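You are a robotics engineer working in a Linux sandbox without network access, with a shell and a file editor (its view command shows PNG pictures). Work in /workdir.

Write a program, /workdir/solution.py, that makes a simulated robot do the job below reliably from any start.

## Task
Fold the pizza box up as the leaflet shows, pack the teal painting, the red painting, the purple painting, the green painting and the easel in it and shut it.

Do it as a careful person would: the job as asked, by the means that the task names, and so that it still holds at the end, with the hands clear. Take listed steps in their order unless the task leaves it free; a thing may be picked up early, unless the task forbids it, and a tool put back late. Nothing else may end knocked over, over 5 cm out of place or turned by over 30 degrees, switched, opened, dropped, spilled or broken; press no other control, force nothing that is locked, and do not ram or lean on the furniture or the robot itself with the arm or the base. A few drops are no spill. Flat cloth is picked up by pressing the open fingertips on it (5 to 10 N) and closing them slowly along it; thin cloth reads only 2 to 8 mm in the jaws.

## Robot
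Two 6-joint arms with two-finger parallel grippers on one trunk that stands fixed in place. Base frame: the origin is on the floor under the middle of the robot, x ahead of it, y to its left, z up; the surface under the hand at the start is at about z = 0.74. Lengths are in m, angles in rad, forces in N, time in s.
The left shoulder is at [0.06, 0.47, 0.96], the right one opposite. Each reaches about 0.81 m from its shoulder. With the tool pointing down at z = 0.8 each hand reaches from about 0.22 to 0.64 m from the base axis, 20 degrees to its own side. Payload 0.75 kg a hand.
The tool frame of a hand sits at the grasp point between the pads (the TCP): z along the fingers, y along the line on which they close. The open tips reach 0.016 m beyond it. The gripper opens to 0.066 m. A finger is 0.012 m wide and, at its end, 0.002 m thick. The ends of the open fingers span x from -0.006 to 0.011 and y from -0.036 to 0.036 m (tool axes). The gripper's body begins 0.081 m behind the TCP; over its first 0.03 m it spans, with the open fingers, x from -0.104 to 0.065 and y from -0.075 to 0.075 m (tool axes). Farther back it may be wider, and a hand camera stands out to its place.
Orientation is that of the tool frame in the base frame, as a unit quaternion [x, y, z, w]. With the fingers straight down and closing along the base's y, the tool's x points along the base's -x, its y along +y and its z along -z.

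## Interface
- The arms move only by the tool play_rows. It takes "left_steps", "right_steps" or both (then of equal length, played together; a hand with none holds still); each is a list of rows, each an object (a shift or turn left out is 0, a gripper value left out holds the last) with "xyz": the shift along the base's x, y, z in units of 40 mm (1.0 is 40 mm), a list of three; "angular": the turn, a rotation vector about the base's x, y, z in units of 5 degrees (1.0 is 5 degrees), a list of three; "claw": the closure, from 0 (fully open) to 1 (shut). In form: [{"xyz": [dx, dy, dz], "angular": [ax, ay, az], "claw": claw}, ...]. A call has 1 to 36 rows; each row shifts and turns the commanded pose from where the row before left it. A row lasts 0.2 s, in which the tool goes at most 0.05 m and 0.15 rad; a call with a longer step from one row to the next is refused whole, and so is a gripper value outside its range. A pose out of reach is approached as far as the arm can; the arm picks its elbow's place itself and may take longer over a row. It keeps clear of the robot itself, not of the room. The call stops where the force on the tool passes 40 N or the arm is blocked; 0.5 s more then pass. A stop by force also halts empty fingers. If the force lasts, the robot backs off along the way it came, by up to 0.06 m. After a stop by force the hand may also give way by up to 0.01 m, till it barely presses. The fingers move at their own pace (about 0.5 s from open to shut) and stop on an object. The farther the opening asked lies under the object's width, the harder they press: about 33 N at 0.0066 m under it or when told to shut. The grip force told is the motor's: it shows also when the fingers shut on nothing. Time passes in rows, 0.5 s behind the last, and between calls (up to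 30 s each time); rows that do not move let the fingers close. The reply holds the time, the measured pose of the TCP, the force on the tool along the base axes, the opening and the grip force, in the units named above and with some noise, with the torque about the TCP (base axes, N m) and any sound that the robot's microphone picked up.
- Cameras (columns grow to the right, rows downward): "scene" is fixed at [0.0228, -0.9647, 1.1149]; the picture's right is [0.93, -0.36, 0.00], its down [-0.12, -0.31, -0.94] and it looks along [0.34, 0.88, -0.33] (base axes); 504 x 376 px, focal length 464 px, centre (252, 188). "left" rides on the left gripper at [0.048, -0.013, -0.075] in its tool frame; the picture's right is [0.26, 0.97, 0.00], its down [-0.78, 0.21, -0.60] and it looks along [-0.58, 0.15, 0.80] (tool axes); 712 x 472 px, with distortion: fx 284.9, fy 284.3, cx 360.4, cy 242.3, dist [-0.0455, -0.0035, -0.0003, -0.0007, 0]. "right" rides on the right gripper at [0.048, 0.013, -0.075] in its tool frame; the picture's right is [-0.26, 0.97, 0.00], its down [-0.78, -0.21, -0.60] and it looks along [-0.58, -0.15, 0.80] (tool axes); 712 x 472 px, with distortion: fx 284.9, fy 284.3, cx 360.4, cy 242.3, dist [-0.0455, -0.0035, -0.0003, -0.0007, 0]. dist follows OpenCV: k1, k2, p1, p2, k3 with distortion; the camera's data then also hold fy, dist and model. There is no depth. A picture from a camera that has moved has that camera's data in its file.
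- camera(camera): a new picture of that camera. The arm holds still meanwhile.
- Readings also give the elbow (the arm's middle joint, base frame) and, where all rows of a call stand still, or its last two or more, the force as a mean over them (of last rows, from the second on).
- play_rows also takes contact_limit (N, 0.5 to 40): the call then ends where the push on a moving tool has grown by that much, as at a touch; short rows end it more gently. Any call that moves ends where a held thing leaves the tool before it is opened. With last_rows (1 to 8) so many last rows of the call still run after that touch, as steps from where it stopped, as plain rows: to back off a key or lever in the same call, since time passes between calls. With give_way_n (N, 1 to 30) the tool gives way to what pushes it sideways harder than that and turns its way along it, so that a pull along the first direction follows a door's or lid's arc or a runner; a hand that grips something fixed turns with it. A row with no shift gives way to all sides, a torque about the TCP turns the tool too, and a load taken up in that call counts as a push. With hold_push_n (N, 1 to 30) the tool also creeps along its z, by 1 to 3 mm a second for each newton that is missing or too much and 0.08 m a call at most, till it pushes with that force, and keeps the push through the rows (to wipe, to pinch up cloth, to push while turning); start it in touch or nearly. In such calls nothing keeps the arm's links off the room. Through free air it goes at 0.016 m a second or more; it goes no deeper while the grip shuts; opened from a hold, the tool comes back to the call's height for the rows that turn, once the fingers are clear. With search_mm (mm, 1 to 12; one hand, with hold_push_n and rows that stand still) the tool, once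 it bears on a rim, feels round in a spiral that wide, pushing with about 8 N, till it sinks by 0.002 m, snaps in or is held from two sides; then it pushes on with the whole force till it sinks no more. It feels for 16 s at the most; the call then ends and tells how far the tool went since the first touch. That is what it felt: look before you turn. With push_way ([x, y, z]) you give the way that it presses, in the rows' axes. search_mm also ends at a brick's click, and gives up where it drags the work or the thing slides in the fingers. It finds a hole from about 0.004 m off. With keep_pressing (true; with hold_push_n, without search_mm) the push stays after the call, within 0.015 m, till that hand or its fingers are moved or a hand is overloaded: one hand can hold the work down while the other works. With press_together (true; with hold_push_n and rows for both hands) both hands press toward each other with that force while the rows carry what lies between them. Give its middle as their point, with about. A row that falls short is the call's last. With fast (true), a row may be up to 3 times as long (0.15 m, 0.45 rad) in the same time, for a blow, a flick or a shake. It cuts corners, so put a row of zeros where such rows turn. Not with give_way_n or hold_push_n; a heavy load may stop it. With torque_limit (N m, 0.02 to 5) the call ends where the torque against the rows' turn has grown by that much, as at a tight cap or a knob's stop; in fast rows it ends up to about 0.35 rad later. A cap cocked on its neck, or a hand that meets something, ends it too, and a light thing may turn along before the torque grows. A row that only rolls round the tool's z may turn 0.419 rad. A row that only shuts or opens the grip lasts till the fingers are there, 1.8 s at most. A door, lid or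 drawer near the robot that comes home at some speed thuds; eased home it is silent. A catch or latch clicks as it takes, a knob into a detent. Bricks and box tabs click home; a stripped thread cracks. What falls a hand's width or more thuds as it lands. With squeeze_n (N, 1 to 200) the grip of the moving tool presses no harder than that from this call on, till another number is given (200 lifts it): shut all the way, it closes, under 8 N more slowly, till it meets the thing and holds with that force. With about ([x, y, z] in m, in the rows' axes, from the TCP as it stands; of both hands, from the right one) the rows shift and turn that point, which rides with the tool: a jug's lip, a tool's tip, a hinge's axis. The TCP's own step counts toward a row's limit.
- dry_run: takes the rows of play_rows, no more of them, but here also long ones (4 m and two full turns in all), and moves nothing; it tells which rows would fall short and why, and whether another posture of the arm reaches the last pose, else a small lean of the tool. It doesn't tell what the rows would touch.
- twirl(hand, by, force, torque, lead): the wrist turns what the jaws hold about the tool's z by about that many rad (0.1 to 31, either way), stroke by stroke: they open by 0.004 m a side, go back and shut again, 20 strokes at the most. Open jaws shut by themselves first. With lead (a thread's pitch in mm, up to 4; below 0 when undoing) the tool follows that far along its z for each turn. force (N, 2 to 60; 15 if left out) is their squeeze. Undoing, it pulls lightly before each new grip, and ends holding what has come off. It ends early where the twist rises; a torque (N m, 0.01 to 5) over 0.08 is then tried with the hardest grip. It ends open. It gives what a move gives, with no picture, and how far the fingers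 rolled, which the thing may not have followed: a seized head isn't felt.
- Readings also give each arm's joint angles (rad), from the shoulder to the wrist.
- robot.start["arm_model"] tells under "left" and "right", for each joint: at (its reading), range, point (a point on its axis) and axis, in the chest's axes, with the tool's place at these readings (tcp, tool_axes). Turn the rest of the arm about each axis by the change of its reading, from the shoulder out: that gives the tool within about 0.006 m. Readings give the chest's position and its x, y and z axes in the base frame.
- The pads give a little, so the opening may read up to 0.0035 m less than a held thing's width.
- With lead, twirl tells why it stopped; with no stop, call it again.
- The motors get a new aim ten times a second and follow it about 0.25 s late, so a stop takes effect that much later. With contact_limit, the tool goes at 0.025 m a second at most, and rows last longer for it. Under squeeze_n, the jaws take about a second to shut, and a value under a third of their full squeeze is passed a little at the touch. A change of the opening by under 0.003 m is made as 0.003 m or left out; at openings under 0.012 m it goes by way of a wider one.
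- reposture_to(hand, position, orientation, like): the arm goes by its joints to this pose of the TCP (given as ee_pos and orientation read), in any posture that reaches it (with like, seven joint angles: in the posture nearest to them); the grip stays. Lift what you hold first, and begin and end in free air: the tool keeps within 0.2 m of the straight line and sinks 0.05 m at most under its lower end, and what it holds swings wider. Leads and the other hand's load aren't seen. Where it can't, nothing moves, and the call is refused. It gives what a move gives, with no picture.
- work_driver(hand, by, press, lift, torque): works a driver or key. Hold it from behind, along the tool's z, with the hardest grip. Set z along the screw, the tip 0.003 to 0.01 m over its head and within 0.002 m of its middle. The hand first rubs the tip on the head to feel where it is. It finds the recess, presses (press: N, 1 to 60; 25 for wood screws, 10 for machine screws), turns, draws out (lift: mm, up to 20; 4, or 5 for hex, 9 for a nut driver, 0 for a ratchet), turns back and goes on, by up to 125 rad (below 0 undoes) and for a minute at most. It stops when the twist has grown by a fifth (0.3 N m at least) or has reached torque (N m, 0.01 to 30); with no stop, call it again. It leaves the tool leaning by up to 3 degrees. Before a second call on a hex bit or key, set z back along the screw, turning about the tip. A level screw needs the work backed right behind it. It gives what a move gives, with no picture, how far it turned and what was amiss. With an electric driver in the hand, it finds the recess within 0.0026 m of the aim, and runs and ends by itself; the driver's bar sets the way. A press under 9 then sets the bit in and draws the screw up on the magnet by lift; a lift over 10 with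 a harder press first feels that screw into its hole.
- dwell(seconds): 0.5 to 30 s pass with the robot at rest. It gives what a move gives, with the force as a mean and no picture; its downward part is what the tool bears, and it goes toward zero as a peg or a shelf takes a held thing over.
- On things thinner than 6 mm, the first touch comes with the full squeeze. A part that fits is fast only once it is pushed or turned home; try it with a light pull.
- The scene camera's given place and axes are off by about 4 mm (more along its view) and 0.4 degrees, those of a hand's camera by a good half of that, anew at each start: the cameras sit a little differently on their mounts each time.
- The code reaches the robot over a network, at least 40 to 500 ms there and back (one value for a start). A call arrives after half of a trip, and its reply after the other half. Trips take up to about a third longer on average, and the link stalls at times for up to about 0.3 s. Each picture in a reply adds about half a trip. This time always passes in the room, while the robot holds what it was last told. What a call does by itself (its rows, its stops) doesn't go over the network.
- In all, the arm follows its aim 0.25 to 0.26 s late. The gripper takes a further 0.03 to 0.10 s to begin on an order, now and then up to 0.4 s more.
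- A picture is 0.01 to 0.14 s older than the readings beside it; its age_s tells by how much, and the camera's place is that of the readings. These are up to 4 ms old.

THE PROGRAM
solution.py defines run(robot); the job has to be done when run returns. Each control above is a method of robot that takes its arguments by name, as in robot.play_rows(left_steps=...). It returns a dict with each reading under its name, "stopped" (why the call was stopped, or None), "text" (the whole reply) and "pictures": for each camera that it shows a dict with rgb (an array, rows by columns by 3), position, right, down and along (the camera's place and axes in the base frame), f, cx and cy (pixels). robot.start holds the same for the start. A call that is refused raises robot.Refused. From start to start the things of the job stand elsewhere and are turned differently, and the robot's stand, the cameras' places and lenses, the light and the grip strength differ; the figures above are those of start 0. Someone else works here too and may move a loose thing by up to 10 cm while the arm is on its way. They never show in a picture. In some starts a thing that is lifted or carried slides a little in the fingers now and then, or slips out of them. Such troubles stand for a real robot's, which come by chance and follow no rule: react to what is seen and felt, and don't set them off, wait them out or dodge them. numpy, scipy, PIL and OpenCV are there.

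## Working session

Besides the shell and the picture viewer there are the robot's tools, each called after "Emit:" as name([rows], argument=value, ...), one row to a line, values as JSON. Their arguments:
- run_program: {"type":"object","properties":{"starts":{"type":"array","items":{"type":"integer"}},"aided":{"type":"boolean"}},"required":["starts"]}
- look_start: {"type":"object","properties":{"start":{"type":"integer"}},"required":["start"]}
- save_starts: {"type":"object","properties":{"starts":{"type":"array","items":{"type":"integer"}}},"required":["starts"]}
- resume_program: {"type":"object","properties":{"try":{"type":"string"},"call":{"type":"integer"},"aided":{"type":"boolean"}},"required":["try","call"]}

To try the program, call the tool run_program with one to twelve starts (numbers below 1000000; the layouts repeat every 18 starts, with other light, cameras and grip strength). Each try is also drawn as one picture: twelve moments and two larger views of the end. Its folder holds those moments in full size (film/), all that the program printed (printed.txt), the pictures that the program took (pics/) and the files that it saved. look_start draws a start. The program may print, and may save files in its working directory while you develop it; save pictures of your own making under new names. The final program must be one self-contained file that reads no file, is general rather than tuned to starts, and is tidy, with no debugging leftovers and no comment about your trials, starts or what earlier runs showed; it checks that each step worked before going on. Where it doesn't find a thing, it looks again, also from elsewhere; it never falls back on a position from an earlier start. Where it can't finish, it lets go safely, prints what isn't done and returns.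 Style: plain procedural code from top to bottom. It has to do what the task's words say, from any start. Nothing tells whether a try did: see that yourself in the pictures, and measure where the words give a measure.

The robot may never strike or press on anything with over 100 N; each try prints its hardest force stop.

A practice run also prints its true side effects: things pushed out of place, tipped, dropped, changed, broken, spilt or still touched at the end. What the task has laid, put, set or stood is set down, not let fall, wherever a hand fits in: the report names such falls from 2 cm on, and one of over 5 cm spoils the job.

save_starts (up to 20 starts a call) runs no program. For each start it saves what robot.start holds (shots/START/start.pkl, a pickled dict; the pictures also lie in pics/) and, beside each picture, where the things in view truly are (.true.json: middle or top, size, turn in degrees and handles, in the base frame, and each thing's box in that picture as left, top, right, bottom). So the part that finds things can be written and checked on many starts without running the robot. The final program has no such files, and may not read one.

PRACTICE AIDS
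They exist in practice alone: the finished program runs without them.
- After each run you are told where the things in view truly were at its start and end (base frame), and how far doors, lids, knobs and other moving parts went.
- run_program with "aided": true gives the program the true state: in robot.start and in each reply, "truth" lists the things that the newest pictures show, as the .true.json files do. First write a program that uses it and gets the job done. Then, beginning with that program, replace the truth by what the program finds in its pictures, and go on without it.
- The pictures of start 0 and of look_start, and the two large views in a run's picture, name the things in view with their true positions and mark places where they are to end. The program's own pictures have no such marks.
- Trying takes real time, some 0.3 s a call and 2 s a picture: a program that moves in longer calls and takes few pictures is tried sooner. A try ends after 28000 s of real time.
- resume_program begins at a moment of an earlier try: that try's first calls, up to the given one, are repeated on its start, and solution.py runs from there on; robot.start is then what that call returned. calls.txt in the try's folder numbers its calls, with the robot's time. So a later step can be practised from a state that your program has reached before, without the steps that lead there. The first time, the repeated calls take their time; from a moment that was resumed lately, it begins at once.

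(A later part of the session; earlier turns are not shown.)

```bash
cd /workdir && cat src/e_fold.py
```

```text
# ---------------------------------------------------------------- folding flaps

WIDTHS = {"side": 0.0482, "wing": 0.0392, "flap": 0.0407, "front": 0.0481, "top": 0.0067, "inner": 0.0463}


LEAN0 = [-3]
def ray(angle):
    return np.array([np.cos(np.radians(angle)), np.sin(np.radians(angle))])


def edge_of(job, name):
    """Distance and angle, seen from a flap's crease, of the edge by which the flap is lifted."""
    names = {"top": ("top", "inner"), "front": ("front", "top")}.get(name, (name,))
    angles = np.cumsum([job.folds[part] for part in names])
    edge = sum(WIDTHS[part.split()[-1]] * ray(angle) for part, angle in zip(names, angles))
    return np.linalg.norm(edge), np.degrees(np.arctan2(edge[1], edge[0]))


def crease_frame(job, name, along):
    """At a point of a crease (along: mm in the flat blank): the point on the card's inner face, the direction
    out toward the panel as if it were not folded, and the parent's inner normal."""
    panel = PANELS[name]
    rot, shift = panel_frames(job.place, job.folds)[panel.parent]
    point = panel.pivot + np.abs(panel.axis) * along / 1000 + [0, 0, CARD / 2]
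    return rot @ point + shift, rot @ np.cross(EZ, panel.axis), rot[:, 2]


def across(out, up, lean, sign, pitch=0.0, skew=0.0):
    """Tool rotation with the jaws closing along out (the tool's y times sign), the hand leaning inward by lean
    and along the crease by pitch. skew turns the low corner of the outer fingertip inward."""
    rot = deg(up, -skew * sign * np.sign(pitch)) @ np.column_stack([np.cross(sign * out, -up), sign * out, -up])
    return deg(np.cross(out, up), lean) @ rot @ deg(EY, pitch)


def tip_lever(rot, finger, opening):
    """From the TCP to the inner edge of a fingertip (finger: +1 or -1 along the tool's y), where that is lowest."""
    return rot @ [0.004 - 0.005 * np.clip(rot[2, 0] / 0.1, -1, 1), finger * opening / 2, TIP]


def by_finger(point, rot, finger, opening, force=np.zeros(3)):
    """The pose that puts a fingertip at a point, where it pushes with a force."""
    lever = tip_lever(rot, finger, opening)
    return pose(point - lever, rot, opening, np.r_[force, np.cross(lever, force)])


def bend_for(rest):
    """How far a crease has to be bent to come to rest at an angle."""
    return rest / 0.66 + 11


def jaw_for(width, inset, angle, lean):
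    """The opening at which the outer finger holds a flap at an angle, the inner one standing inset from the crease."""
    angle, lean = np.radians([angle, lean])
    edge = np.array([inset + width * np.cos(angle) + CARD / 2 * np.sin(angle),
                     width * np.sin(angle) - CARD / 2 * (1 + np.cos(angle))])
    by_edge = edge @ [np.cos(lean), np.sin(lean)] - 0.087 * max(edge @ [-np.sin(lean), np.cos(lean)], 0)
    if angle - lean < 1:
        return by_edge
    return max(by_edge, (CARD / 2 * (1 + np.cos(angle)) + inset * np.sin(angle)) / np.sin(angle - lean))


def stance(job, name, along, inset, hold):
    """Where the right hand's inner fingertip stands on a flap's parent, the outer one being beyond the flap."""
    crease, out, up = crease_frame(job, name, along)
    return SimpleNamespace(tip=crease - inset * out, out=out, up=up, hold=hold, trim=0.0, drag=0.0, lean=0.0)


def at(stand, lean, opening, press=0.0, push=0.0, height=0.0, roll=0):
    """The pose in a stance; the hand presses down and pushes inward with the given forces. roll: the lean's trend."""
    force = -(min(press - roll * stand.drag, press + 3, 24) + stand.trim * min(press / 10, 1)) * stand.up - push * stand.out
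    height += 0.002 * np.sin(np.radians(max(lean, 0)))     # the fingertip rolls onto its back edge
    return by_finger(stand.tip + height * stand.up, across(stand.out, stand.up, lean, *stand.hold, 4), -stand.hold[0],
                     opening, force)


def anchor(job, stand):
    """Moves the stance to where the inner fingertip has come to stand, and notes the hand's lean."""
    arm = job.arms["right"]
    pos, rot = true_pose(arm)
    slip = pos + tip_lever(rot, -stand.hold[0], arm.opening) - stand.tip
    stand.tip = stand.tip + slip - (slip @ stand.up) * stand.up
    stand.lean = np.degrees(np.arctan2(rot[:, 2] @ stand.out, -rot[:, 2] @ stand.up))


def trim(job, stand, press):
    """Corrects the downward force of a roll by the reading, which has to stay clear of the robot's force stop."""
    force = job.arms["right"].force
    wanted = min(press - stand.drag, np.sqrt(max(28 ** 2 - force[:2] @ force[:2], 300)))
    stand.trim = np.clip(stand.trim + (0.4 if wanted > force[2] else 0.8) * (wanted - force[2]), -14, 10)


def roomiest(options, room_of):
    """The first option that leaves an arm enough room, or else the one that leaves most: that room and the option."""
    rooms = []
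    for option in options:
        rooms.append(room_of(option))
        if rooms[-1] > 0.12:
            break
    return max(rooms), options[int(np.argmax(rooms))]


def best_hold(job, paths_for, pitches=(0, -10, 10, -20, 20, -30, 30), other=None, hand="right"):
    """The way round of the jaws and the least pitch of the hand that leave the arm room, and that room."""
    options = []
    for pitch in pitches:
        for sign in (1, -1):
            room = ease_of(job.arms[hand], paths_for((sign, pitch)), other)
            options.append((min(room, 0.12) - abs(pitch) / 300 + room / 100, (sign, pitch), room))
        if max(options)[2] > 0.12:
            break
    return max(options)[1:]


def with_jaws(path, opening=None, less=0.0):
    """The same poses with another jaw command."""
    return [pose(p.pos, p.rot, max(p.opening - less, 0) if opening is None else opening, p.wrench) for p in path]


def late_jaws(path):
    """The jaws answer sooner than the arm, so they get their commands a row later."""
    return [pose(p.pos, p.rot, q.opening, p.wrench) for p, q in zip(path + path[-1:], path[:1] + path)]


def press_down(job, stand, lean, opening, press, clear):
    """Sets the inner fingertip on the parent."""
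    above, ways = at(stand, lean, opening, height=0.005), [at(stand, lean, opening, height=h) for h in (clear, clear / 2)]
    for way in ways:
        way.pos += min(clear / 6, 0.008) * stand.out
    move(job, "right", *ways, above, step=0.01)
    settle(job, "right", above)
    move(job, "right", at(stand, lean, opening), *[at(stand, lean, opening, press)] * 2, step=0.004, free=False)
    stand.drag = friction_at(job.arms["right"], stand.tip, at(stand, 5, opening), at(stand, 20, opening))[2]


def let_go(job, stand, lean, opening, clear):
    """Lets a flap spring back while the inner fingertip still holds the box down, and lifts the hand off."""
    arm = job.arms["right"]
    for _ in range(2):
        press = 6 if job.reply["stopped"] else 15
        anchor(job, stand)
        start = at(stand, stand.lean, min(arm.opening + 0.003, JAW), press, roll=-1)
        path = [start] + between(start, at(stand, lean, opening, press - 2, roll=-1), 0.0025)
        if play(job, {"right": late_jaws(path + between(path[-1], at(stand, lean, opening), 0.005))}, free=False):
            break
    pos, rot = true_pose(arm)
    move(job, "right", pose(pos + 0.003 * EZ, rot, arm.opening), pose(pos + clear * unit(EZ - rot[:, 2]), rot, arm.opening),
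         step=0.012, squeeze_n=200)


def span_of(width, inset, angle, lean):
    """The opening after a roll to lean, if the flap's edge does not slip on the finger."""
    lean, rise = np.radians(lean), width * np.sin(np.radians(angle))
    bend = np.arcsin(min((rise + inset * np.sin(lean)) / width, 0.93))
    return inset * np.cos(lean) + width * np.cos(bend)


def pry_stroke(job, name, along, hold, lean, stages):
    """Lifts a flap that lies flat, or nearly: the outer fingertip takes its edge along by friction.
    The hand rolls inward from lean; stages: (lean, squeeze) of the parts of the roll."""
    arm, (width, angle), press, push = job.arms["right"], edge_of(job, name), 24, 4
    stand = stance(job, name, along, JAW - 0.004 - width * np.cos(np.radians(angle)), hold)
    press_down(job, stand, lean, JAW, 8, width * np.sin(np.radians(angle)) + 0.012)
    stand.tip = stand.tip - 0.003 * stand.out
    play(job, {"right": with_jaws([at(stand, lean, JAW - 0.005, 8, 3)] * 4, JAW - 0.007)}, free=False, squeeze_n=8)
    anchor(job, stand)
    for share in (0.6, 0.85, 1):
        play(job, {"right": with_jaws([at(stand, lean, arm.opening, share * press, share * push)] * 2, JAW - 0.007)}, free=False)
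        stand.trim -= max(arm.force[2] - share * press - 1, 0)
    inset = arm.opening - width * np.cos(np.radians(angle))
    for end, squeeze in stages:
        path = [at(stand, k, span_of(width, inset, angle, k + 3), press, push, roll=np.clip((k + 3) / 2, 0, 1))
                for k in np.r_[lean, lean, np.arange(lean, end, 1.0 if end < 15 else 1.4), end, end, end]]
        done = play(job, {"right": with_jaws(path, less=0.014)}, free=False, squeeze_n=squeeze)
        if not done or arm.opening < path[-1].opening - 0.011:
            say2(job, "slip %d" % end)
            break
        trim(job, stand, 28)
        lean = end
    else:
        path = [at(stand, k, arm.opening, 16, 2, roll=-1) for k in np.linspace(lean, lean / 3, 6)]
        play(job, {"right": with_jaws(path, arm.opening - 0.004)}, free=False, squeeze_n=6)
    let_go(job, stand, lean / 3, JAW, 0.045)


def lift_stroke(job, name, along, hold):
    """One fingertip presses on the parent, the other finger lies against the flap's edge, and the hand rolls inward."""
    arm, (width, angle), lean, press = job.arms["right"], edge_of(job, name), 40, 18
    rise, inset = width * np.sin(np.radians(angle)), min(JAW - 0.005 - jaw_for(width, 0, angle, 0), 0.024)
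    opening = min(jaw_for(width, inset, angle, 0) + 0.005, JAW)
    stand = stance(job, name, along, inset, hold)
    press_down(job, stand, -1, opening, press - 3, rise + 0.012)
    play(job, {"right": with_jaws([at(stand, -1, opening - 0.004, press, 2)] * 5, opening - 0.012)}, free=False, squeeze_n=6)
    inset = arm.opening - width * np.cos(np.radians(angle))
    for leans in np.array_split(np.r_[-1, np.arange(0, lean + 1, 2.5)], 2):
        path = [at(stand, k, span_of(width, inset, angle, k), press, 3, roll=np.clip(k / 2, 0, 1)) for k in leans]
        path = [pose(p.pos, p.rot, p.opening - np.interp(k, [10, 27.5], [0.006, 0.003]), p.wrench) for k, p in zip(leans, path)]
        if not play(job, {"right": path}, free=False, squeeze_n=10):
            break
        trim(job, stand, press + 2)
    say2(job, "lift %.0f" % (path[-1].opening * 1e3))
    let_go(job, stand, lean - 15, min(max(inset + width + 0.002, arm.opening + 0.004), JAW), 0.05)


def hook_stroke(job, name, along, hold, goal):
    """With one fingertip on the parent, the other pulls the standing flap over to the goal angle."""
    (width, angle), lean, press = edge_of(job, name), 42, 17
    inset = min(JAW - 0.005 - jaw_for(width, 0, angle, 0), width + 0.002)
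    opening = min(jaw_for(width, inset, angle, 0) + 0.005, JAW)
    stand = stance(job, name, along, inset, hold)
    press_down(job, stand, 0, opening, press, width + 0.012)
    for part in np.split(np.linspace(0, 1, 25)[1:], 3):
        stages = [(lean * min(1.3 * t, 1), angle + t * (goal - angle), t < 0.8) for t in part]
        path = [at(stand, k, min(jaw_for(width, inset, bent, k), opening), press, roll=roll) for k, bent, roll in stages]
        if not play(job, {"right": late_jaws(path)}, free=False):
            break
        trim(job, stand, press + 4)
    take_reply(job, job.robot.dwell(seconds=4))
    say2(job, "hook %.0f op %.1f" % (goal, path[-1].opening * 1e3))
    let_go(job, stand, 15, min(jaw_for(width, inset, 68, 15), JAW), 0.06)


def roll_hold(job, name, along, inset, lean, opening, **options):
    """best_hold for a stroke that rolls the hand to a lean."""
    def trial(hold):
        stand = stance(job, name, along, inset, hold)
        return [at(stand, 0, JAW, height=0.08), at(stand, -4, JAW), at(stand, lean, opening)]

    return best_hold(job, trial, **options)


def next_stroke(job, name, along, tries, goal):
    """The hold and the stroke that suit the angle at which a flap rests. tries: strokes that did not move it."""
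    (width, angle), firm = edge_of(job, name), 0.55 / edge_of(job, name)[0] * (1, 1.2, 0.85, 1.35)[tries % 4]
    if angle < 3.5:
        for count in (5, 4):
            stages = ((0.5, 0.75 * firm), (7, firm), (14, firm), (22, 0.88 * firm), (31, 0.7 * firm))[:count]
            hold, room = roll_hold(job, name, along, 0.062 - width, stages[-1][0], 0.056, pitches=(0,))
            if room > 0:
                break
        return hold, room, lambda: pry_stroke(job, name, along, hold, LEAN0[0], stages)
    if angle < 18:
        hold, room = roll_hold(job, name, along, 0.062 - width, 32, 0.054)
        stages = (2, 0.6 * firm), (11, 0.8 * firm), (21, 0.7 * firm), (32, 0.55 * firm)
        return hold, room, lambda: pry_stroke(job, name, along, hold, -3, stages)
    if angle < 42:
        hold, room = roll_hold(job, name, along, 0.02, 40, 0.045)
        return hold, room, lambda: lift_stroke(job, name, along, hold)
    hold, room = roll_hold(job, name, along, width - 0.005, 42, 0.02)
    return hold, room, lambda: hook_stroke(job, name, along, hold, goal)


def moved(job, place, **folds):
    """The job as it would be with the box at another place, or folded otherwise."""
    return SimpleNamespace(**{**vars(job), "place": np.array(place, float), "folds": {**job.folds, **folds}})


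def flap_room(job, name, along):
    """The arm's room in the worst of the strokes that raise a flap."""
    return min(next_stroke(moved(job, job.place, **{name: angle}), name, along, 0, 0)[1] for angle in (0, 10, 30, 60))


def locate_flap(job, name, along, angles, spread):
    """Measures the box and the angle of a flap, from these first guesses, from above the place of the next stroke.
    A flap that stands is seen from farther inside, so that its edge shows against the table."""
    inset = 0.06 if min(angles) > 45 else 0.012
    hover = at(stance(job, name, along, inset, next_stroke(job, name, along, 0, 0)[0]), 0, JAW, height=0.09)
    loose = {side: 2.0 for side in ("far side", "near side") if job.folds[side] > 45 and job.folds["front"] < 45}
    locate(job, hover, [{name: angle} for angle in angles], {**loose, name: spread})
    return edge_of(job, name)[1]


def raise_flap(job, name, along, target, home=None):
    """Lifts a flap in strokes, and over-bends it, until it rests at the target angle.
    home: where to carry the box if the arm has no room."""
    goal, last, tries, hooks = bend_for(target) + 12, -9, 0, 0
    for _ in range(16):
        guesses = (job.folds[name],) if last < 0 else (55, 80, 95) if hooks else (3, 15, 30) if name == "top" else (5, 30, 55, 85)
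        angle = locate_flap(job, name, along, guesses, 0.5 if last < 0 else 25)
        if angle > target - 4 - 2 * max(hooks - 1, 0) and (hooks or target < 60):
            return
        hold, room, stroke = next_stroke(job, name, along, tries, goal)
        if room < 0.02 and home is not None and np.abs((job.place - home) / [0.008, 0.02, 0.05]).max() > 1:
            carry_box(job, home)
            continue
        tries = tries + 1 if angle < last + 2 else 0
        goal += min(target - angle, 4) / 0.66 if hooks else 0
        hold, room, stroke = next_stroke(job, name, along, tries, goal)
        print("--", name, hold, round(room, 2))
        if room < -0.1 or tries > 5:
            break
        last, hooks = angle, hooks + (angle >= 42)
        swing(job, "right", at(stance(job, name, along, 0.012, hold), 0, JAW, height=0.09))
        stroke()
    raise Failed("the %s could not be folded up" % name)


def on_panel(job, name, along, angle, reach, hold, opening, press=0.0):
    """The pose with the jaws on either face of a flap at an angle, the fingertips reach from the crease."""
    crease, out, up = crease_frame(job, name, along)
    rot = across(out, up, angle - 90, *hold)
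    radial = reach * (np.cos(np.radians(angle)) * out + np.sin(np.radians(angle)) * up)
    lever = rot @ [0.004, 0, TIP]
    return pose(crease - up * CARD / 2 + radial - lever, rot, opening, np.r_[-press * EZ, np.cross(lever - radial, -press * EZ)])


def clear_of_board(job, place, front):
    """A place, moved away from the board until the box is clear of it up to the y of front in the box frame."""
    place, rim = np.array(place, float), np.array([(x, y, 0) for x in np.linspace(-0.105, 0.105, 22) for y in (front - 0.05, front)])
    while off_board(job, rim @ box_frame(place)[0].T + box_frame(place)[1]).min() < 0:
        place[1] -= 0.002
    return place


def carry_box(job, place):
    """Takes the box by a standing side wall and slides it to a place (x, y, yaw)."""
    name = "far side" if job.folds["far side"] > 60 else "near side"
    width, angle = edge_of(job, name)[0], np.clip(job.folds[name], 75, 95)
    front = placed(SKIN, stacked_frames(np.zeros(3), job.folds))[:, 1].max() + 0.01
    stops = [moved(job, clear_of_board(job, job.place + t * (place - job.place), front)) for t in (0.25, 0.5, 0.75)] + [moved(job, place)]

    def grip(stop, hold, opening, reach=width - 0.02):
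        return on_panel(stop, name, -20, angle, reach, hold, opening)

    hold, room = best_hold(job, lambda hold: [grip(job, hold, 0, width + 0.02)] + [grip(stop, hold, 0) for stop in [job] + stops])
    for _ in range(3):
        locate(job, grip(job, hold, JAW, width + 0.045))
        swing(job, "right", grip(job, hold, JAW, width + 0.045))
        move(job, "right", grip(job, hold, 0.05, width + 0.015), grip(job, hold, 0.045), step=0.012)
        play(job, {"right": [grip(job, hold, 0.0)] * 8}, free=False, squeeze_n=25)
        held = job.arms["right"].opening > 0.001
        if held:
            move(job, "right", *[grip(stop, hold, 0.0) for stop in stops], step=0.01, free=False)
            job.place = np.array(place, float)
        move(job, "right", grip(job, hold, 0.04), grip(job, hold, 0.04, width + 0.03), step=0.01, squeeze_n=200)
        if held:
            return
    raise Failed("the box could not be taken by its wall")


def hold_down(job, hand, spots, press, tilts, headings=(0,), other=None):
    """Presses the box to the table with the shut fingertips, at the first of the spots (x, y) that leaves the arm room.
    The hand leans back by one of the tilts, toward its shoulder turned by one of the headings."""
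    def point(spot, tilt, heading, height, force=0):
        tip = in_box(job, *spot, 3)
        away = tip - job.arms[hand].points[1]
        rot = deg(EZ, np.degrees(np.arctan2(away[1], away[0])) + heading) @ deg(EY, -tilt) @ DOWN
        return by_finger(tip + height * EZ, rot, 0, 0.0, -force * EZ)

    room, hold = roomiest([(spot, tilt, heading) for tilt in tilts for spot in spots for heading in headings],
                          lambda hold: ease_of(job.arms[hand], [point(*hold, 0.05), point(*hold, 0)], other))
    swing(job, hand, point(*hold, 0.05))
    move(job, hand, point(*hold, 0.005), step=0.012)
    move(job, hand, point(*hold, 0), point(*hold, 0, press), step=0.004, free=False)
    say2(job, "hold %s %.2f" % (hold, room), hand)


def lift_off(job, hand, height=0.08):
    arm = job.arms[hand]
    pos, rot = true_pose(arm)
    move(job, hand, pose(pos + 0.002 * EZ, rot, arm.opening), pose(pos + height * EZ, rot, arm.opening), step=0.012)


def on_ear(job, name, angle, sign, opening, depth):
    """The pose with the jaws on either face of an ear at an angle, the fingertips depth below its upper edge.
    The hand is upright, and so draws the side wall upright."""
    side, end = (1 if "far" in name else -1), (1 if "front" in name else -1)
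    rot, angle = box_frame(job.place)[0], np.radians(angle)
    radial = rot @ [-side * np.sin(angle), end * np.cos(angle), 0]
    tip = in_box(job, side * 97.5, end * 88.2, 47.8) + 0.031 * radial - depth * EZ
    return by_finger(tip, np.column_stack([-sign * radial, sign * np.cross(EZ, radial), -EZ]), 0, opening)


def ear_path(job, name):
    """The way round of the jaws for an ear, and the main poses of its folding."""
    paths = {sign: [on_ear(job, name, 0, sign, 0, -0.04)] + [on_ear(job, name, angle, sign, 0, 0.016) for angle in range(0, 146, 29)]
             for sign in (1, -1)}
    sign = max(paths, key=lambda sign: ease_of(job.arms["right"], paths[sign]))
    return sign, paths[sign]


def fold_ear(job, name, goal):
    """Takes an ear by its faces and turns it in to the goal angle, and back to where it will rest."""
    arm, start, sign = job.arms["right"], job.folds[name], ear_path(job, name)[0]
    swing(job, "right", on_ear(job, name, start, sign, 0.05, -0.04))
    move(job, "right", on_ear(job, name, start, sign, 0.05, 0.016), step=0.012)
    play(job, {"right": [on_ear(job, name, start, sign, 0.0, 0.016)] * 6}, free=False, squeeze_n=25)
    play(job, {"right": [on_ear(job, name, angle, sign, 0.0, 0.016) for angle in np.r_[np.arange(start, goal, 5), goal, goal]]},
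         free=False)
    take_reply(job, job.robot.dwell(seconds=3))
    say2(job, "turned")
    held = arm.opening > 0.001
    play(job, {"right": [on_ear(job, name, angle, sign, 0.0, 0.016) for angle in np.r_[np.arange(goal, 85, -6), 85]]
               + [on_ear(job, name, 83, sign, 0.024, 0.016)] * 3}, free=False, squeeze_n=200)
    move(job, "right", on_ear(job, name, 83, sign, 0.024, -0.04), step=0.012)
    job.folds[name] = 84.0 if held else start


def folding_place(job):
    return clear_of_board(job, (0.398, -0.25, np.radians(-2)), 0.218)


def bring_box(job, place):
    """Carries the box to a place, unless it is near enough to it; tells if it did."""
    far = np.abs((job.place - place) / [0.012, 0.015, 0.07]).max() > 1
    if far:
        carry_box(job, place)
    return far


def fold_sides(job):
    """Both side walls up. The first is folded where the blank lies; by it the box is carried to a better place."""
    first, along = max(((name, along) for along in (0, 40, -40) for name in ("far side", "near side")),
                       key=lambda choice: min(flap_room(job, *choice), 0.15) - abs(choice[1]) / 800)
    raise_flap(job, first, along, 87)
    bring_box(job, folding_place(job))
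    raise_flap(job, "near side" if first == "far side" else "far side", 0, 87, folding_place(job))


def fold_ears(job):
    """All four ears in, while the left hand holds the blank down."""
    place = clear_of_board(job, (0.387, -0.245, np.radians(3)), 0.212)
    for names, spots in ((("far front ear", "far back ear", "near back ear"), [(-50, 176)]),
                         (("near front ear",), [(70, 183), (40, 183)])):
        for _ in range(3):
            todo = [name for name in names if job.folds[name] < 70]
            if not todo:
                break
            overview(job, free={"far side": 2, "near side": 2})
            if bring_box(job, place):
                overview(job, free={"far side": 2, "near side": 2})
            park(job, "right")
            hold_down(job, "left", spots, 15, (30, 35, 40, 44), (0, -8, -16, -25),
                      balls_along(job.arms["right"], ear_path(job, todo[0])[1]))
            for name in todo:
                fold_ear(job, name, 145)
            lift_off(job, "left")
            park(job, "left")
        if any(job.folds[name] < 70 for name in names):
            raise Failed("an ear could not be folded in")
```

```bash
cd /workdir && cat src/c_survey.py src/i_pack.py src/j_main.py
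```

```text
# ---------------------------------------------------------------- long moves

def other_hand(hand):
    return HANDS[hand == "left"]


def intrusion(arm, q, other, box):
    """How far (m) an arm is inside the margins around the other arm, the box, the table, the leaflet and the body."""
    middles, radii = balls_of(arm, q)
    radii = np.r_[0.04, radii[1:]]
    heights = middles[:, 2] - TABLE
    gaps = np.array([gap_between((middles, radii), other) - 0.02, gap_between((middles, radii), box),
                     (heights - radii).min() - 0.03, (middles[:10, 0] - radii[:10]).min() - BODY_X + 0.02,
                     np.maximum(0.85 * (LEAFLET_X - middles[:, 0]) + 0.5 * heights - radii, middles[:, 1] - 0.05).min()])
    return np.maximum(0.02 - gaps, 0).sum()


def raised(arm, q, height):
    """The joints with the hand higher up, and drawn toward the shoulder as far as that takes."""
    pos, rot = chain(arm, q)[:2]
    for pull in (0, 0.4, 0.8, 1.5):
        joints, miss = solve_joints(arm, pos + height * (EZ - pull * unit((pos - arm.points[1]) * [1, 1, 0])), rot, q)
        if miss < 0.001 and joints[2] > 0.45:
            return joints
    return q


def joint_route(arm, stations):
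    """Joint angles, a row apart, along straight lines through the stations."""
    route = []
    for a, b in zip(stations, stations[1:]):
        count = 1 + int(max(np.abs(b - a).max() / 0.11, np.linalg.norm(chain(arm, b)[0] - chain(arm, a)[0]) / 0.03))
        route += list(np.linspace(a, b, count + 1)[1:])
    last = route[-2] if len(route) > 1 else stations[0]
    return route[:-1] + [last + share * (route[-1] - last) for share in (0.6, 0.9, 1)]


def swing(job, hand, point):
    """A long move through free air, over whatever is in the way, and straight in the joints so that the wrist never flips."""
    arm = job.arms[hand]
    start, (end, miss) = true_joints(arm), solve_joints(arm, point.pos, point.rot, posture_for(arm, point.pos, point.rot))
    if miss > 0.003:
        raise Failed("the %s arm cannot reach %s" % (hand, np.round(point.pos, 3)))
    box = np.zeros((1, 3)) if job.place is None else placed(SKIN, stacked_frames(job.place, job.folds))
    obstacles, routes = (balls_now(job, other_hand(hand)), (box, np.full(len(box), 0.005))), []
    for level in (0, 0.87, 0.92, 0.97, 1.03):
        ups = [raised(arm, q, level - chain(arm, q)[0][2]) if chain(arm, q)[0][2] < level else None for q in (start, end)]
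        route = joint_route(arm, [start] + [q for q in ups if q is not None] + [end])
        routes.append((sum(intrusion(arm, q, *obstacles) + 0.0005 for q in route), route))
    route = min(routes, key=lambda option: option[0])[1]
    if not play(job, {hand: [pose(*chain(arm, q)[:2], point.opening) for q in route]}):
        raise Failed("the %s arm was stopped on its way" % hand)


# ---------------------------------------------------------------- finding the blank, calibrating

def make_job(robot):
    return SimpleNamespace(robot=robot, reply=robot.start, arms={hand: make_arm(robot.start, hand) for hand in HANDS},
                           folds=dict.fromkeys(CREASES, 0.0), matches=[], misfit=0.0, places=[], place=None, board=None,
                           clicked=False, things={}, gains={})


def in_box(job, *coordinates):
    """Base-frame point for box coordinates in mm."""
    rot, origin = box_frame(job.place)
    return origin + rot @ mm(*coordinates)


def viewpoint(target, distance, heading, pitch, opening=0.0, roll=0.0):
    """A pose whose camera sees the target above the fingertips. The tool is turned by heading about the
    vertical; at pitch 0 it points down, above 0 it points toward where the camera looks."""
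    rot = deg(EZ, heading) @ deg(EY, -pitch) @ deg(EX, roll) @ DOWN
    return pose(target - rot @ (distance * unit([-0.3, 0, 0.95]) + [0.048, 0, -0.075]), rot, opening)


def park(job, hand):
    point = pose([0.33, 0.42 if hand == "left" else -0.42, 1.02], DOWN)
    if np.linalg.norm(true_pose(job.arms[hand])[0] - point.pos) > 0.02:
        swing(job, hand, point)


def view_from(job, hand, point):
    """Takes a picture from a viewpoint, which is drawn toward the middle of the arm's reach as far as need be."""
    arm = job.arms[hand]
    middle = np.array([0.4, 0.5 * arm.points[1][1], point.pos[2]])
    options = [pose(point.pos + share * (middle - point.pos), point.rot, point.opening) for share in np.linspace(0, 1, 21)]
    swing(job, hand, max(options, key=lambda option: min(ease_of(arm, [option]), 0.1)))
    return look(job, hand)


def calibrate_from(job, hand, point):
    """Takes one picture of the flat blank for the calibration."""
    if ease_of(job.arms[hand], [point]) < -1.04:
        return False
    match = match_blank(view_from(job, hand, point), job.place, sure=sum(m.view.camera == hand for _, m in job.matches) >= 3)
    return match is not None and add_match(job, match)


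def find_blank(job):
    views = []
    for x, y in ((0.36, -0.28), (0.36, -0.12), (0.36, -0.45), (0.44, -0.28)):
        views.append(view_from(job, "right", pose([x, y, 1.0], deg(EY, 12) @ DOWN, 0.0)))
        places = [place for _, place in search_flat(views, [panel.outline for panel in PANELS.values()])]
        reverse = next(place for place in places if np.cos(place[2] - places[0][2]) < 0)
        matches = [(match_blank(views[-1], place, sure=False), place) for place in (places[0], reverse)]
        match, place = max(matches, key=lambda option: option[0].count if option[0] else 0)
        if match and match.count > 150:
            job.places.append(place)
            if add_match(job, match):
                return
    raise Failed("the flat box was not found")


def calibrate(job, hand, sights, wanted):
    """With the flat blank as the pattern, finds how an arm's readings are off."""
    for _ in range(2):
        good = 0
        for x, y, distance, heading, pitch, roll in sights:
            good += calibrate_from(job, hand, viewpoint(in_box(job, x, y, 0), distance, heading, pitch, roll=roll))
            if good == wanted:
                break
        if good >= 4:
            return
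        park(job, "left")
        find_blank(job)
    raise Failed("the flat box could not be measured")


def find_board(job):
    views = []
    for x, y in ((0.37, 0.05), (0.42, 0.28), (0.3, 0.15), (0.5, 0.18)):
        views.append(view_from(job, "left", pose([x, y, 1.0], DOWN, JAW)))
        if len(views) > 1:
            score, job.board = search_flat(views, [BOARD[:2] * [[1, 1], [1, -1], [-1, -1], [-1, 1]] / 2],
                                           placed(SKIN, stacked_frames(job.place, job.folds)))[0]
            print("board", score, job.board * [1e3, 1e3, 57.3])
            if score > 0.5:
                return
    raise Failed("the board with the paintings was not found")


def survey(job):
    """Finds the blank and the board, and calibrates both arms."""
    park(job, "left")
    find_blank(job)
    calibrate(job, "right", ((0, -40, 0.30, 60, 0, 0), (0, 60, 0.24, 100, 15, 0), (0, 100, 0.22, 40, 10, 20),
                             (0, 80, 0.22, 0, 25, 0), (0, 20, 0.24, -20, -15, -20), (0, -120, 0.24, -80, 10, 0),
                             (0, -220, 0.22, -120, -10, 0), (0, -200, 0.24, -30, 10, 20), (0, 0, 0.26, 150, -15, 0)), 9)
    park(job, "right")
    calibrate(job, "left", ((0, 100, 0.3, -60, 10, 0), (0, 120, 0.24, -100, 20, 0), (0, 120, 0.22, -20, 10, -25),
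                            (0, 130, 0.22, -70, 35, 0), (0, 150, 0.24, -130, 10, 20), (0, 150, 0.22, 20, 0, -30),
                            (0, 130, 0.24, -55, 42, 0), (0, 150, 0.26, -90, 35, -10), (0, 150, 0.26, -30, 30, -30),
                            (0, 150, 0.26, -110, 30, 25), (0, 160, 0.3, -70, 25, 0)), 7)
    find_board(job)
    park(job, "left")


def off_board(job, points):
    """How far points lie outside the board's outline (below 0: on the board)."""
    beyond = np.abs((points[..., :2] - job.board[:2]) @ turn(EZ, job.board[2])[:2, :2]) - BOARD[:2] / 2
    return np.linalg.norm(np.maximum(beyond, 0), axis=-1) + np.minimum(beyond.max(axis=-1), 0)


# ---------------------------------------------------------------- measuring the box

def best_fit(job, views, places, guesses, free):
    fits = [fit_box(views, place, {**job.folds, **guess}, free, (32, 16, 8, 4, 3)) for place in places for guess in guesses]
    return max(fits, key=lambda fit: fit.score - 5 * sum(max(-3 - fit.folds[name], 0) for name in free))


def adopt(job, fit):
    job.place, job.folds = fit.place, {name: max(angle, 0.0) for name, angle in fit.folds.items()}


def overview(job, guesses=({},), free=None, earlier=()):
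    """Looks at the whole box from above, and searches for it if it is not where it was."""
    views = list(earlier)
    for x, y, heading in ((0, -70, 0), (0, -40, 60), (0, -120, -50), (60, 0, 20)):
        views.append(view_from(job, "right", viewpoint(in_box(job, x, y, 0), 0.36, heading, 0, JAW)))
        fit = best_fit(job, views, [job.place], guesses, free or {})
        if fit.share < 0.7:
            fit = best_fit(job, views, [job.place] + likely_places(views, job.place, job.folds), guesses, free or {})
        report(job, "overview", fit, free)
        if fit.share > 0.75 - 0.05 * len(views) and fit.count > 100:
            return adopt(job, fit)
    raise Failed("the box was not found")


def locate(job, hover, guesses=({},), free=None):
    """Measures the box from a pose close over the work, or else from high up. guesses are for the folds named in free."""
    swing(job, "right", hover)
    views = [look(job, "right")]
    fit = best_fit(job, views, [job.place], guesses, free or {})
    report(job, "locate", fit, free)
    if fit.share > 0.85 and fit.count > 50 and fit.doubt[:2].max() < 0.002:
        return adopt(job, fit)
    overview(job, guesses, free, views)


# ---------------------------------------------------------------- packing

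def gripping(name, thing, hold, height=0.0, opening=JAW):
    """The pose with the jaws across a thing. hold: the hand's heading from the thing's yaw, and its lean back."""
    rot = turn(EZ, thing.yaw) @ deg(EZ, hold[0]) @ deg(EY, -hold[1]) @ DOWN
    return by_finger(thing.foot + turn(EZ, thing.yaw) @ [0, THINGS[name].grip, 0.005 + height], rot, 0, opening)


def lying(foot, heading, hold):
    """A thing as it lies when a hand with this heading has set it down."""
    return SimpleNamespace(foot=foot, yaw=np.radians(heading - hold[0]))


def corners_of(name, thing):
    return np.vstack(THINGS[name].bars) @ turn(EZ, thing.yaw).T + thing.foot


def clearance(job, name, points):
    """How far points stay from the other things, seen from above."""
    gaps = [1.0]
    for other, thing in job.things.items():
        if other != name:
            size = np.abs(np.vstack(THINGS[other].bars)[:, :2]).max(axis=0)
            beyond = np.abs((points - thing.foot)[:, :2] @ turn(EZ, thing.yaw)[:2, :2]) - size
            gaps.append((np.linalg.norm(np.maximum(beyond, 0), axis=1) + np.minimum(beyond.max(axis=1), 0)).min())
    return min(gaps)


def fingers_at(point):
    """Points on the outside of the open fingers' ends."""
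    return point.pos + np.array([(x, side * y, z) for x in (-0.004, 0.012) for side in (-1, 1)
                                 for y, z in ((0.035, TIP), (0.04, 0))]) @ point.rot.T


def carrying_path(job, name, thing, goal, hold):
    """The poses by which a thing is carried: low over the others, and higher only over the box's walls."""
    start, end = (gripping(name, place, hold, 0, 0.0) for place in (thing, goal))
    ground, path = start.pos[2] - thing.foot[2] + TABLE, [start]
    for point in [start] + between(start, end, 0.015):
        beside = np.abs(box_coordinates(job, point.pos)).max() / 1000 - 0.15
        path.append(pose([*point.pos[:2], ground + np.interp(beside, [0.01, 0.06], [0.066, 0.04])], point.rot, 0.0))
    return path + [gripping(name, goal, hold, 0.022, 0.0)]


def holds_for(job, hand, name, thing, tilts):
    """The holds by which a hand can reach a thing without touching the others."""
    holds = [(twist, tilt) for tilt in tilts for twist in ((90, 270) if name == "easel" else (0, 90, 180, 270))]
    return [hold for hold in holds if clearance(job, name, fingers_at(gripping(name, thing, hold))) > 0.001
            and ease_of(job.arms[hand], [gripping(name, thing, hold, 0.05), gripping(name, thing, hold)]) > 0.03]


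def way_room(job, hand, name, thing, goal, hold):
    return ease_of(job.arms[hand], carrying_path(job, name, thing, goal, hold)[::3] + [gripping(name, goal, hold)])


def slot_of(job, name, hold):
    return lying(in_box(job, *THINGS[name].slot, 3), np.degrees(job.place[2]), hold)


def way_to_box(job, name, thing):
    """The hold by which the right hand can take a thing to its place in the box, or None."""
    for hold in holds_for(job, "right", name, thing, (0, 12, 24)):
        if way_room(job, "right", name, thing, slot_of(job, name, hold), hold) > 0.03:
            return hold
    return None


def free_spots(job, name):
    """Level places between the arms where a thing can be set down, the handiest first."""
    radius, spots = (0.058 if name == "easel" else 0.046), []
    for point in np.mgrid[0.26:0.47:0.015, -0.04:0.17:0.015, 0:1].reshape(3, -1).T:
        gap = min(clearance(job, name, point[None]), np.abs(box_coordinates(job, point)).max() / 1000 - 0.115) - radius
        if gap > 0 and not -0.025 < off_board(job, point) < radius + 0.004:
            far = max(np.linalg.norm((point - arm.points[1])[:2]) for arm in job.arms.values())
            spots.append((far - 2 * min(gap, 0.015) + max(0.305 - point[0], 0), *point))
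    return [support(job, spot[1:]) for spot in sorted(spots)]


def plan_for(job, name):
    """The next move of a thing, as hand, hold and goal: into the box, or by the left hand to within the right one's reach."""
    thing = job.things[name]
    hold = way_to_box(job, name, thing)
    if hold:
        return "right", hold, slot_of(job, name, hold)
    holds = holds_for(job, "left", name, thing, (0, 12, 24, 33, 42, -12, -24))
    for spot in free_spots(job, name)[:12:2]:
        for hold in holds[:4]:
            for heading in (-70, -90, -45, -115, 0):
                goal = lying(spot, heading, hold)
                if way_room(job, "left", name, thing, goal, hold) > 0.03 and way_to_box(job, name, goal):
                    return "left", hold, goal
    return None


def hover(job, hand, name, hold):
    """The highest pose over a thing, up to 0.1 m, that the arm can reach."""
    options = [gripping(name, job.things[name], hold, height) for height in (0.1, 0.08, 0.05)]
    return next((option for option in options if ease_of(job.arms[hand], [option]) > 0.03), options[-1])


def take(job, hand, name, hold):
    """Looks at a thing from far and from near, and grips it unless it has moved; tells if it is held."""
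    arm = job.arms[hand]
    park(job, other_hand(hand))
    swing(job, hand, hover(job, hand, name, hold))
    shift = see_thing(job, hand, name, 0.14)
    if shift < 0.02:
        move(job, hand, gripping(name, job.things[name], hold, 0.03), step=0.012)
        shift = see_thing(job, hand, name, 0.14)
    if shift > 0.02:
        move(job, hand, pose(true_pose(arm)[0] + 0.02 * EZ, true_pose(arm)[1]))
        if shift == np.inf:
            find_things(job, [name])
        return False
    thing = job.things[name]
    move(job, hand, gripping(name, thing, hold, 0.017), step=0.006)
    settle(job, hand, gripping(name, thing, hold, 0.017))
    if move(job, hand, gripping(name, thing, hold), step=0.005, free=False):
        play(job, {hand: [gripping(name, thing, hold, 0, 0.0)] * 7}, free=False, squeeze_n=20)
    say_grip(job, hand, name, "grip")
    if 0.034 < arm.opening < 0.058:
        return True
    release(job, hand, JAW)
    return False


def release(job, hand, opening):
    """Opens the jaws where they are, and lifts the hand if it is low."""
    pos, rot = true_pose(job.arms[hand])
    play(job, {hand: [pose(pos, rot, opening)] * 4}, free=False, squeeze_n=200)
    if pos[2] < TABLE + 0.055:
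        move(job, hand, pose(pos + 0.022 * EZ, rot, opening), step=0.006)
        move(job, hand, pose(pos + 0.045 * EZ, rot, opening), step=0.012)


def set_down(job, hand, name, hold, goal):
    """Carries the held thing to its goal and sets it down; tells if it got there. If the hand is stopped on its way,
    the thing is put back; if it slips out, it is looked for."""
    arm, thing = job.arms[hand], job.things[name]
    path = carrying_path(job, name, thing, goal, hold)
    path = path_through(job, hand, path[1:2], 0.007) + path[2:-1] + between(*path[-2:], 0.009, ease=True)
    arrived = play(job, {hand: path}, carrying=True) and play(job, {hand: path[-1:] * 2}, carrying=True)
    if arm.opening < 0.03 or "held thing left" in (job.reply["stopped"] or ""):
        print("SLIPPED", name)
        release(job, hand, JAW)
        find_things(job, [name])
        return False
    if not arrived:
        goal = thing
        move(job, hand, gripping(name, goal, hold, 0.05, 0.0), step=0.012, carrying=True)
    move(job, hand, gripping(name, goal, hold, 0.0005, 0.0), step=0.004, free=False, carrying=True)
    say_grip(job, hand, name, "down")
    job.things[name], arrived = goal, arrived and arm.opening > 0.03
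    release(job, hand, min(max(arm.opening, 0.048) + 0.009, JAW))
    return arrived


def is_packed(job, name):
    """Whether a thing lies on the box's floor, clear of where the lid's wings and flap go."""
    corners = np.array([box_coordinates(job, corner) for corner in corners_of(name, job.things[name])])
    return np.abs(corners[:, 0]).max() < 87 and -80 < corners[:, 1].min() and corners[:, 1].max() < 68


def left_to_pack(job, names):
    """Looks into the box from above, and tells which of these things do not lie in it as they should."""
    park(job, "left")
    locate(job, viewpoint(in_box(job, 20, 0, 0), 0.3, 0, 0, JAW))
    lost = [name for name in names if see_thing(job, "right", name, 0.14) == np.inf]
    if lost:
        find_things(job, lost)
    return [name for name in names if not is_packed(job, name)]


def pack_things(job):
    """Packs the things in the order of their list; one is left for later only while others are in its way."""
    find_things(job, list(THINGS))
    todo = list(THINGS)
    for _ in range(40):
        name, plan = next(((name, plan) for name in todo for plan in [plan_for(job, name)] if plan), (None, None))
        if plan is None:
            break
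        hand, hold, goal = plan
        print("--", name, hand, hold, goal.foot * 1e3, np.degrees(goal.yaw))
        if take(job, hand, name, hold) and set_down(job, hand, name, hold, goal) and hand == "right":
            out = left_to_pack(job, [other for other in THINGS if other == name or other not in todo])
            todo = [other for other in THINGS if other in out or other in todo and other != name]
        if not todo:
            return
    raise Failed("not packed: the " + ", the ".join(todo))


# ---------------------------------------------------------------- the job

def withdraw(job):
    """Lets go of whatever the hands hold, and takes them up and out of the way."""
    for hand in HANDS:
        try:
            if true_pose(job.arms[hand])[0][2] < TABLE + 0.2:
                release(job, hand, JAW)
            park(job, hand)
        except (Failed, job.robot.Refused) as reason:
            print("The %s hand could not be taken away: %s" % (hand, reason))


def run(robot):
    job = make_job(robot)
    steps = [("finding the box", survey), ("folding up the sides", fold_sides), ("folding in the ears", fold_ears),
             ("folding the front wall", fold_front), ("folding the lid's wings and flap", fold_wings),
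             ("creasing the back wall", crease_back), ("packing", pack_things), ("shutting the lid", close_box)]
    for number, (_, step) in enumerate(steps):
        try:
            step(job)
        except (Failed, robot.Refused) as reason:
            print("Stopped: %s. Not done: %s." % (reason, ", ".join(title for title, _ in steps[number:])))
            break
    else:
        print("The box is folded, packed and shut.")
    withdraw(job)
```

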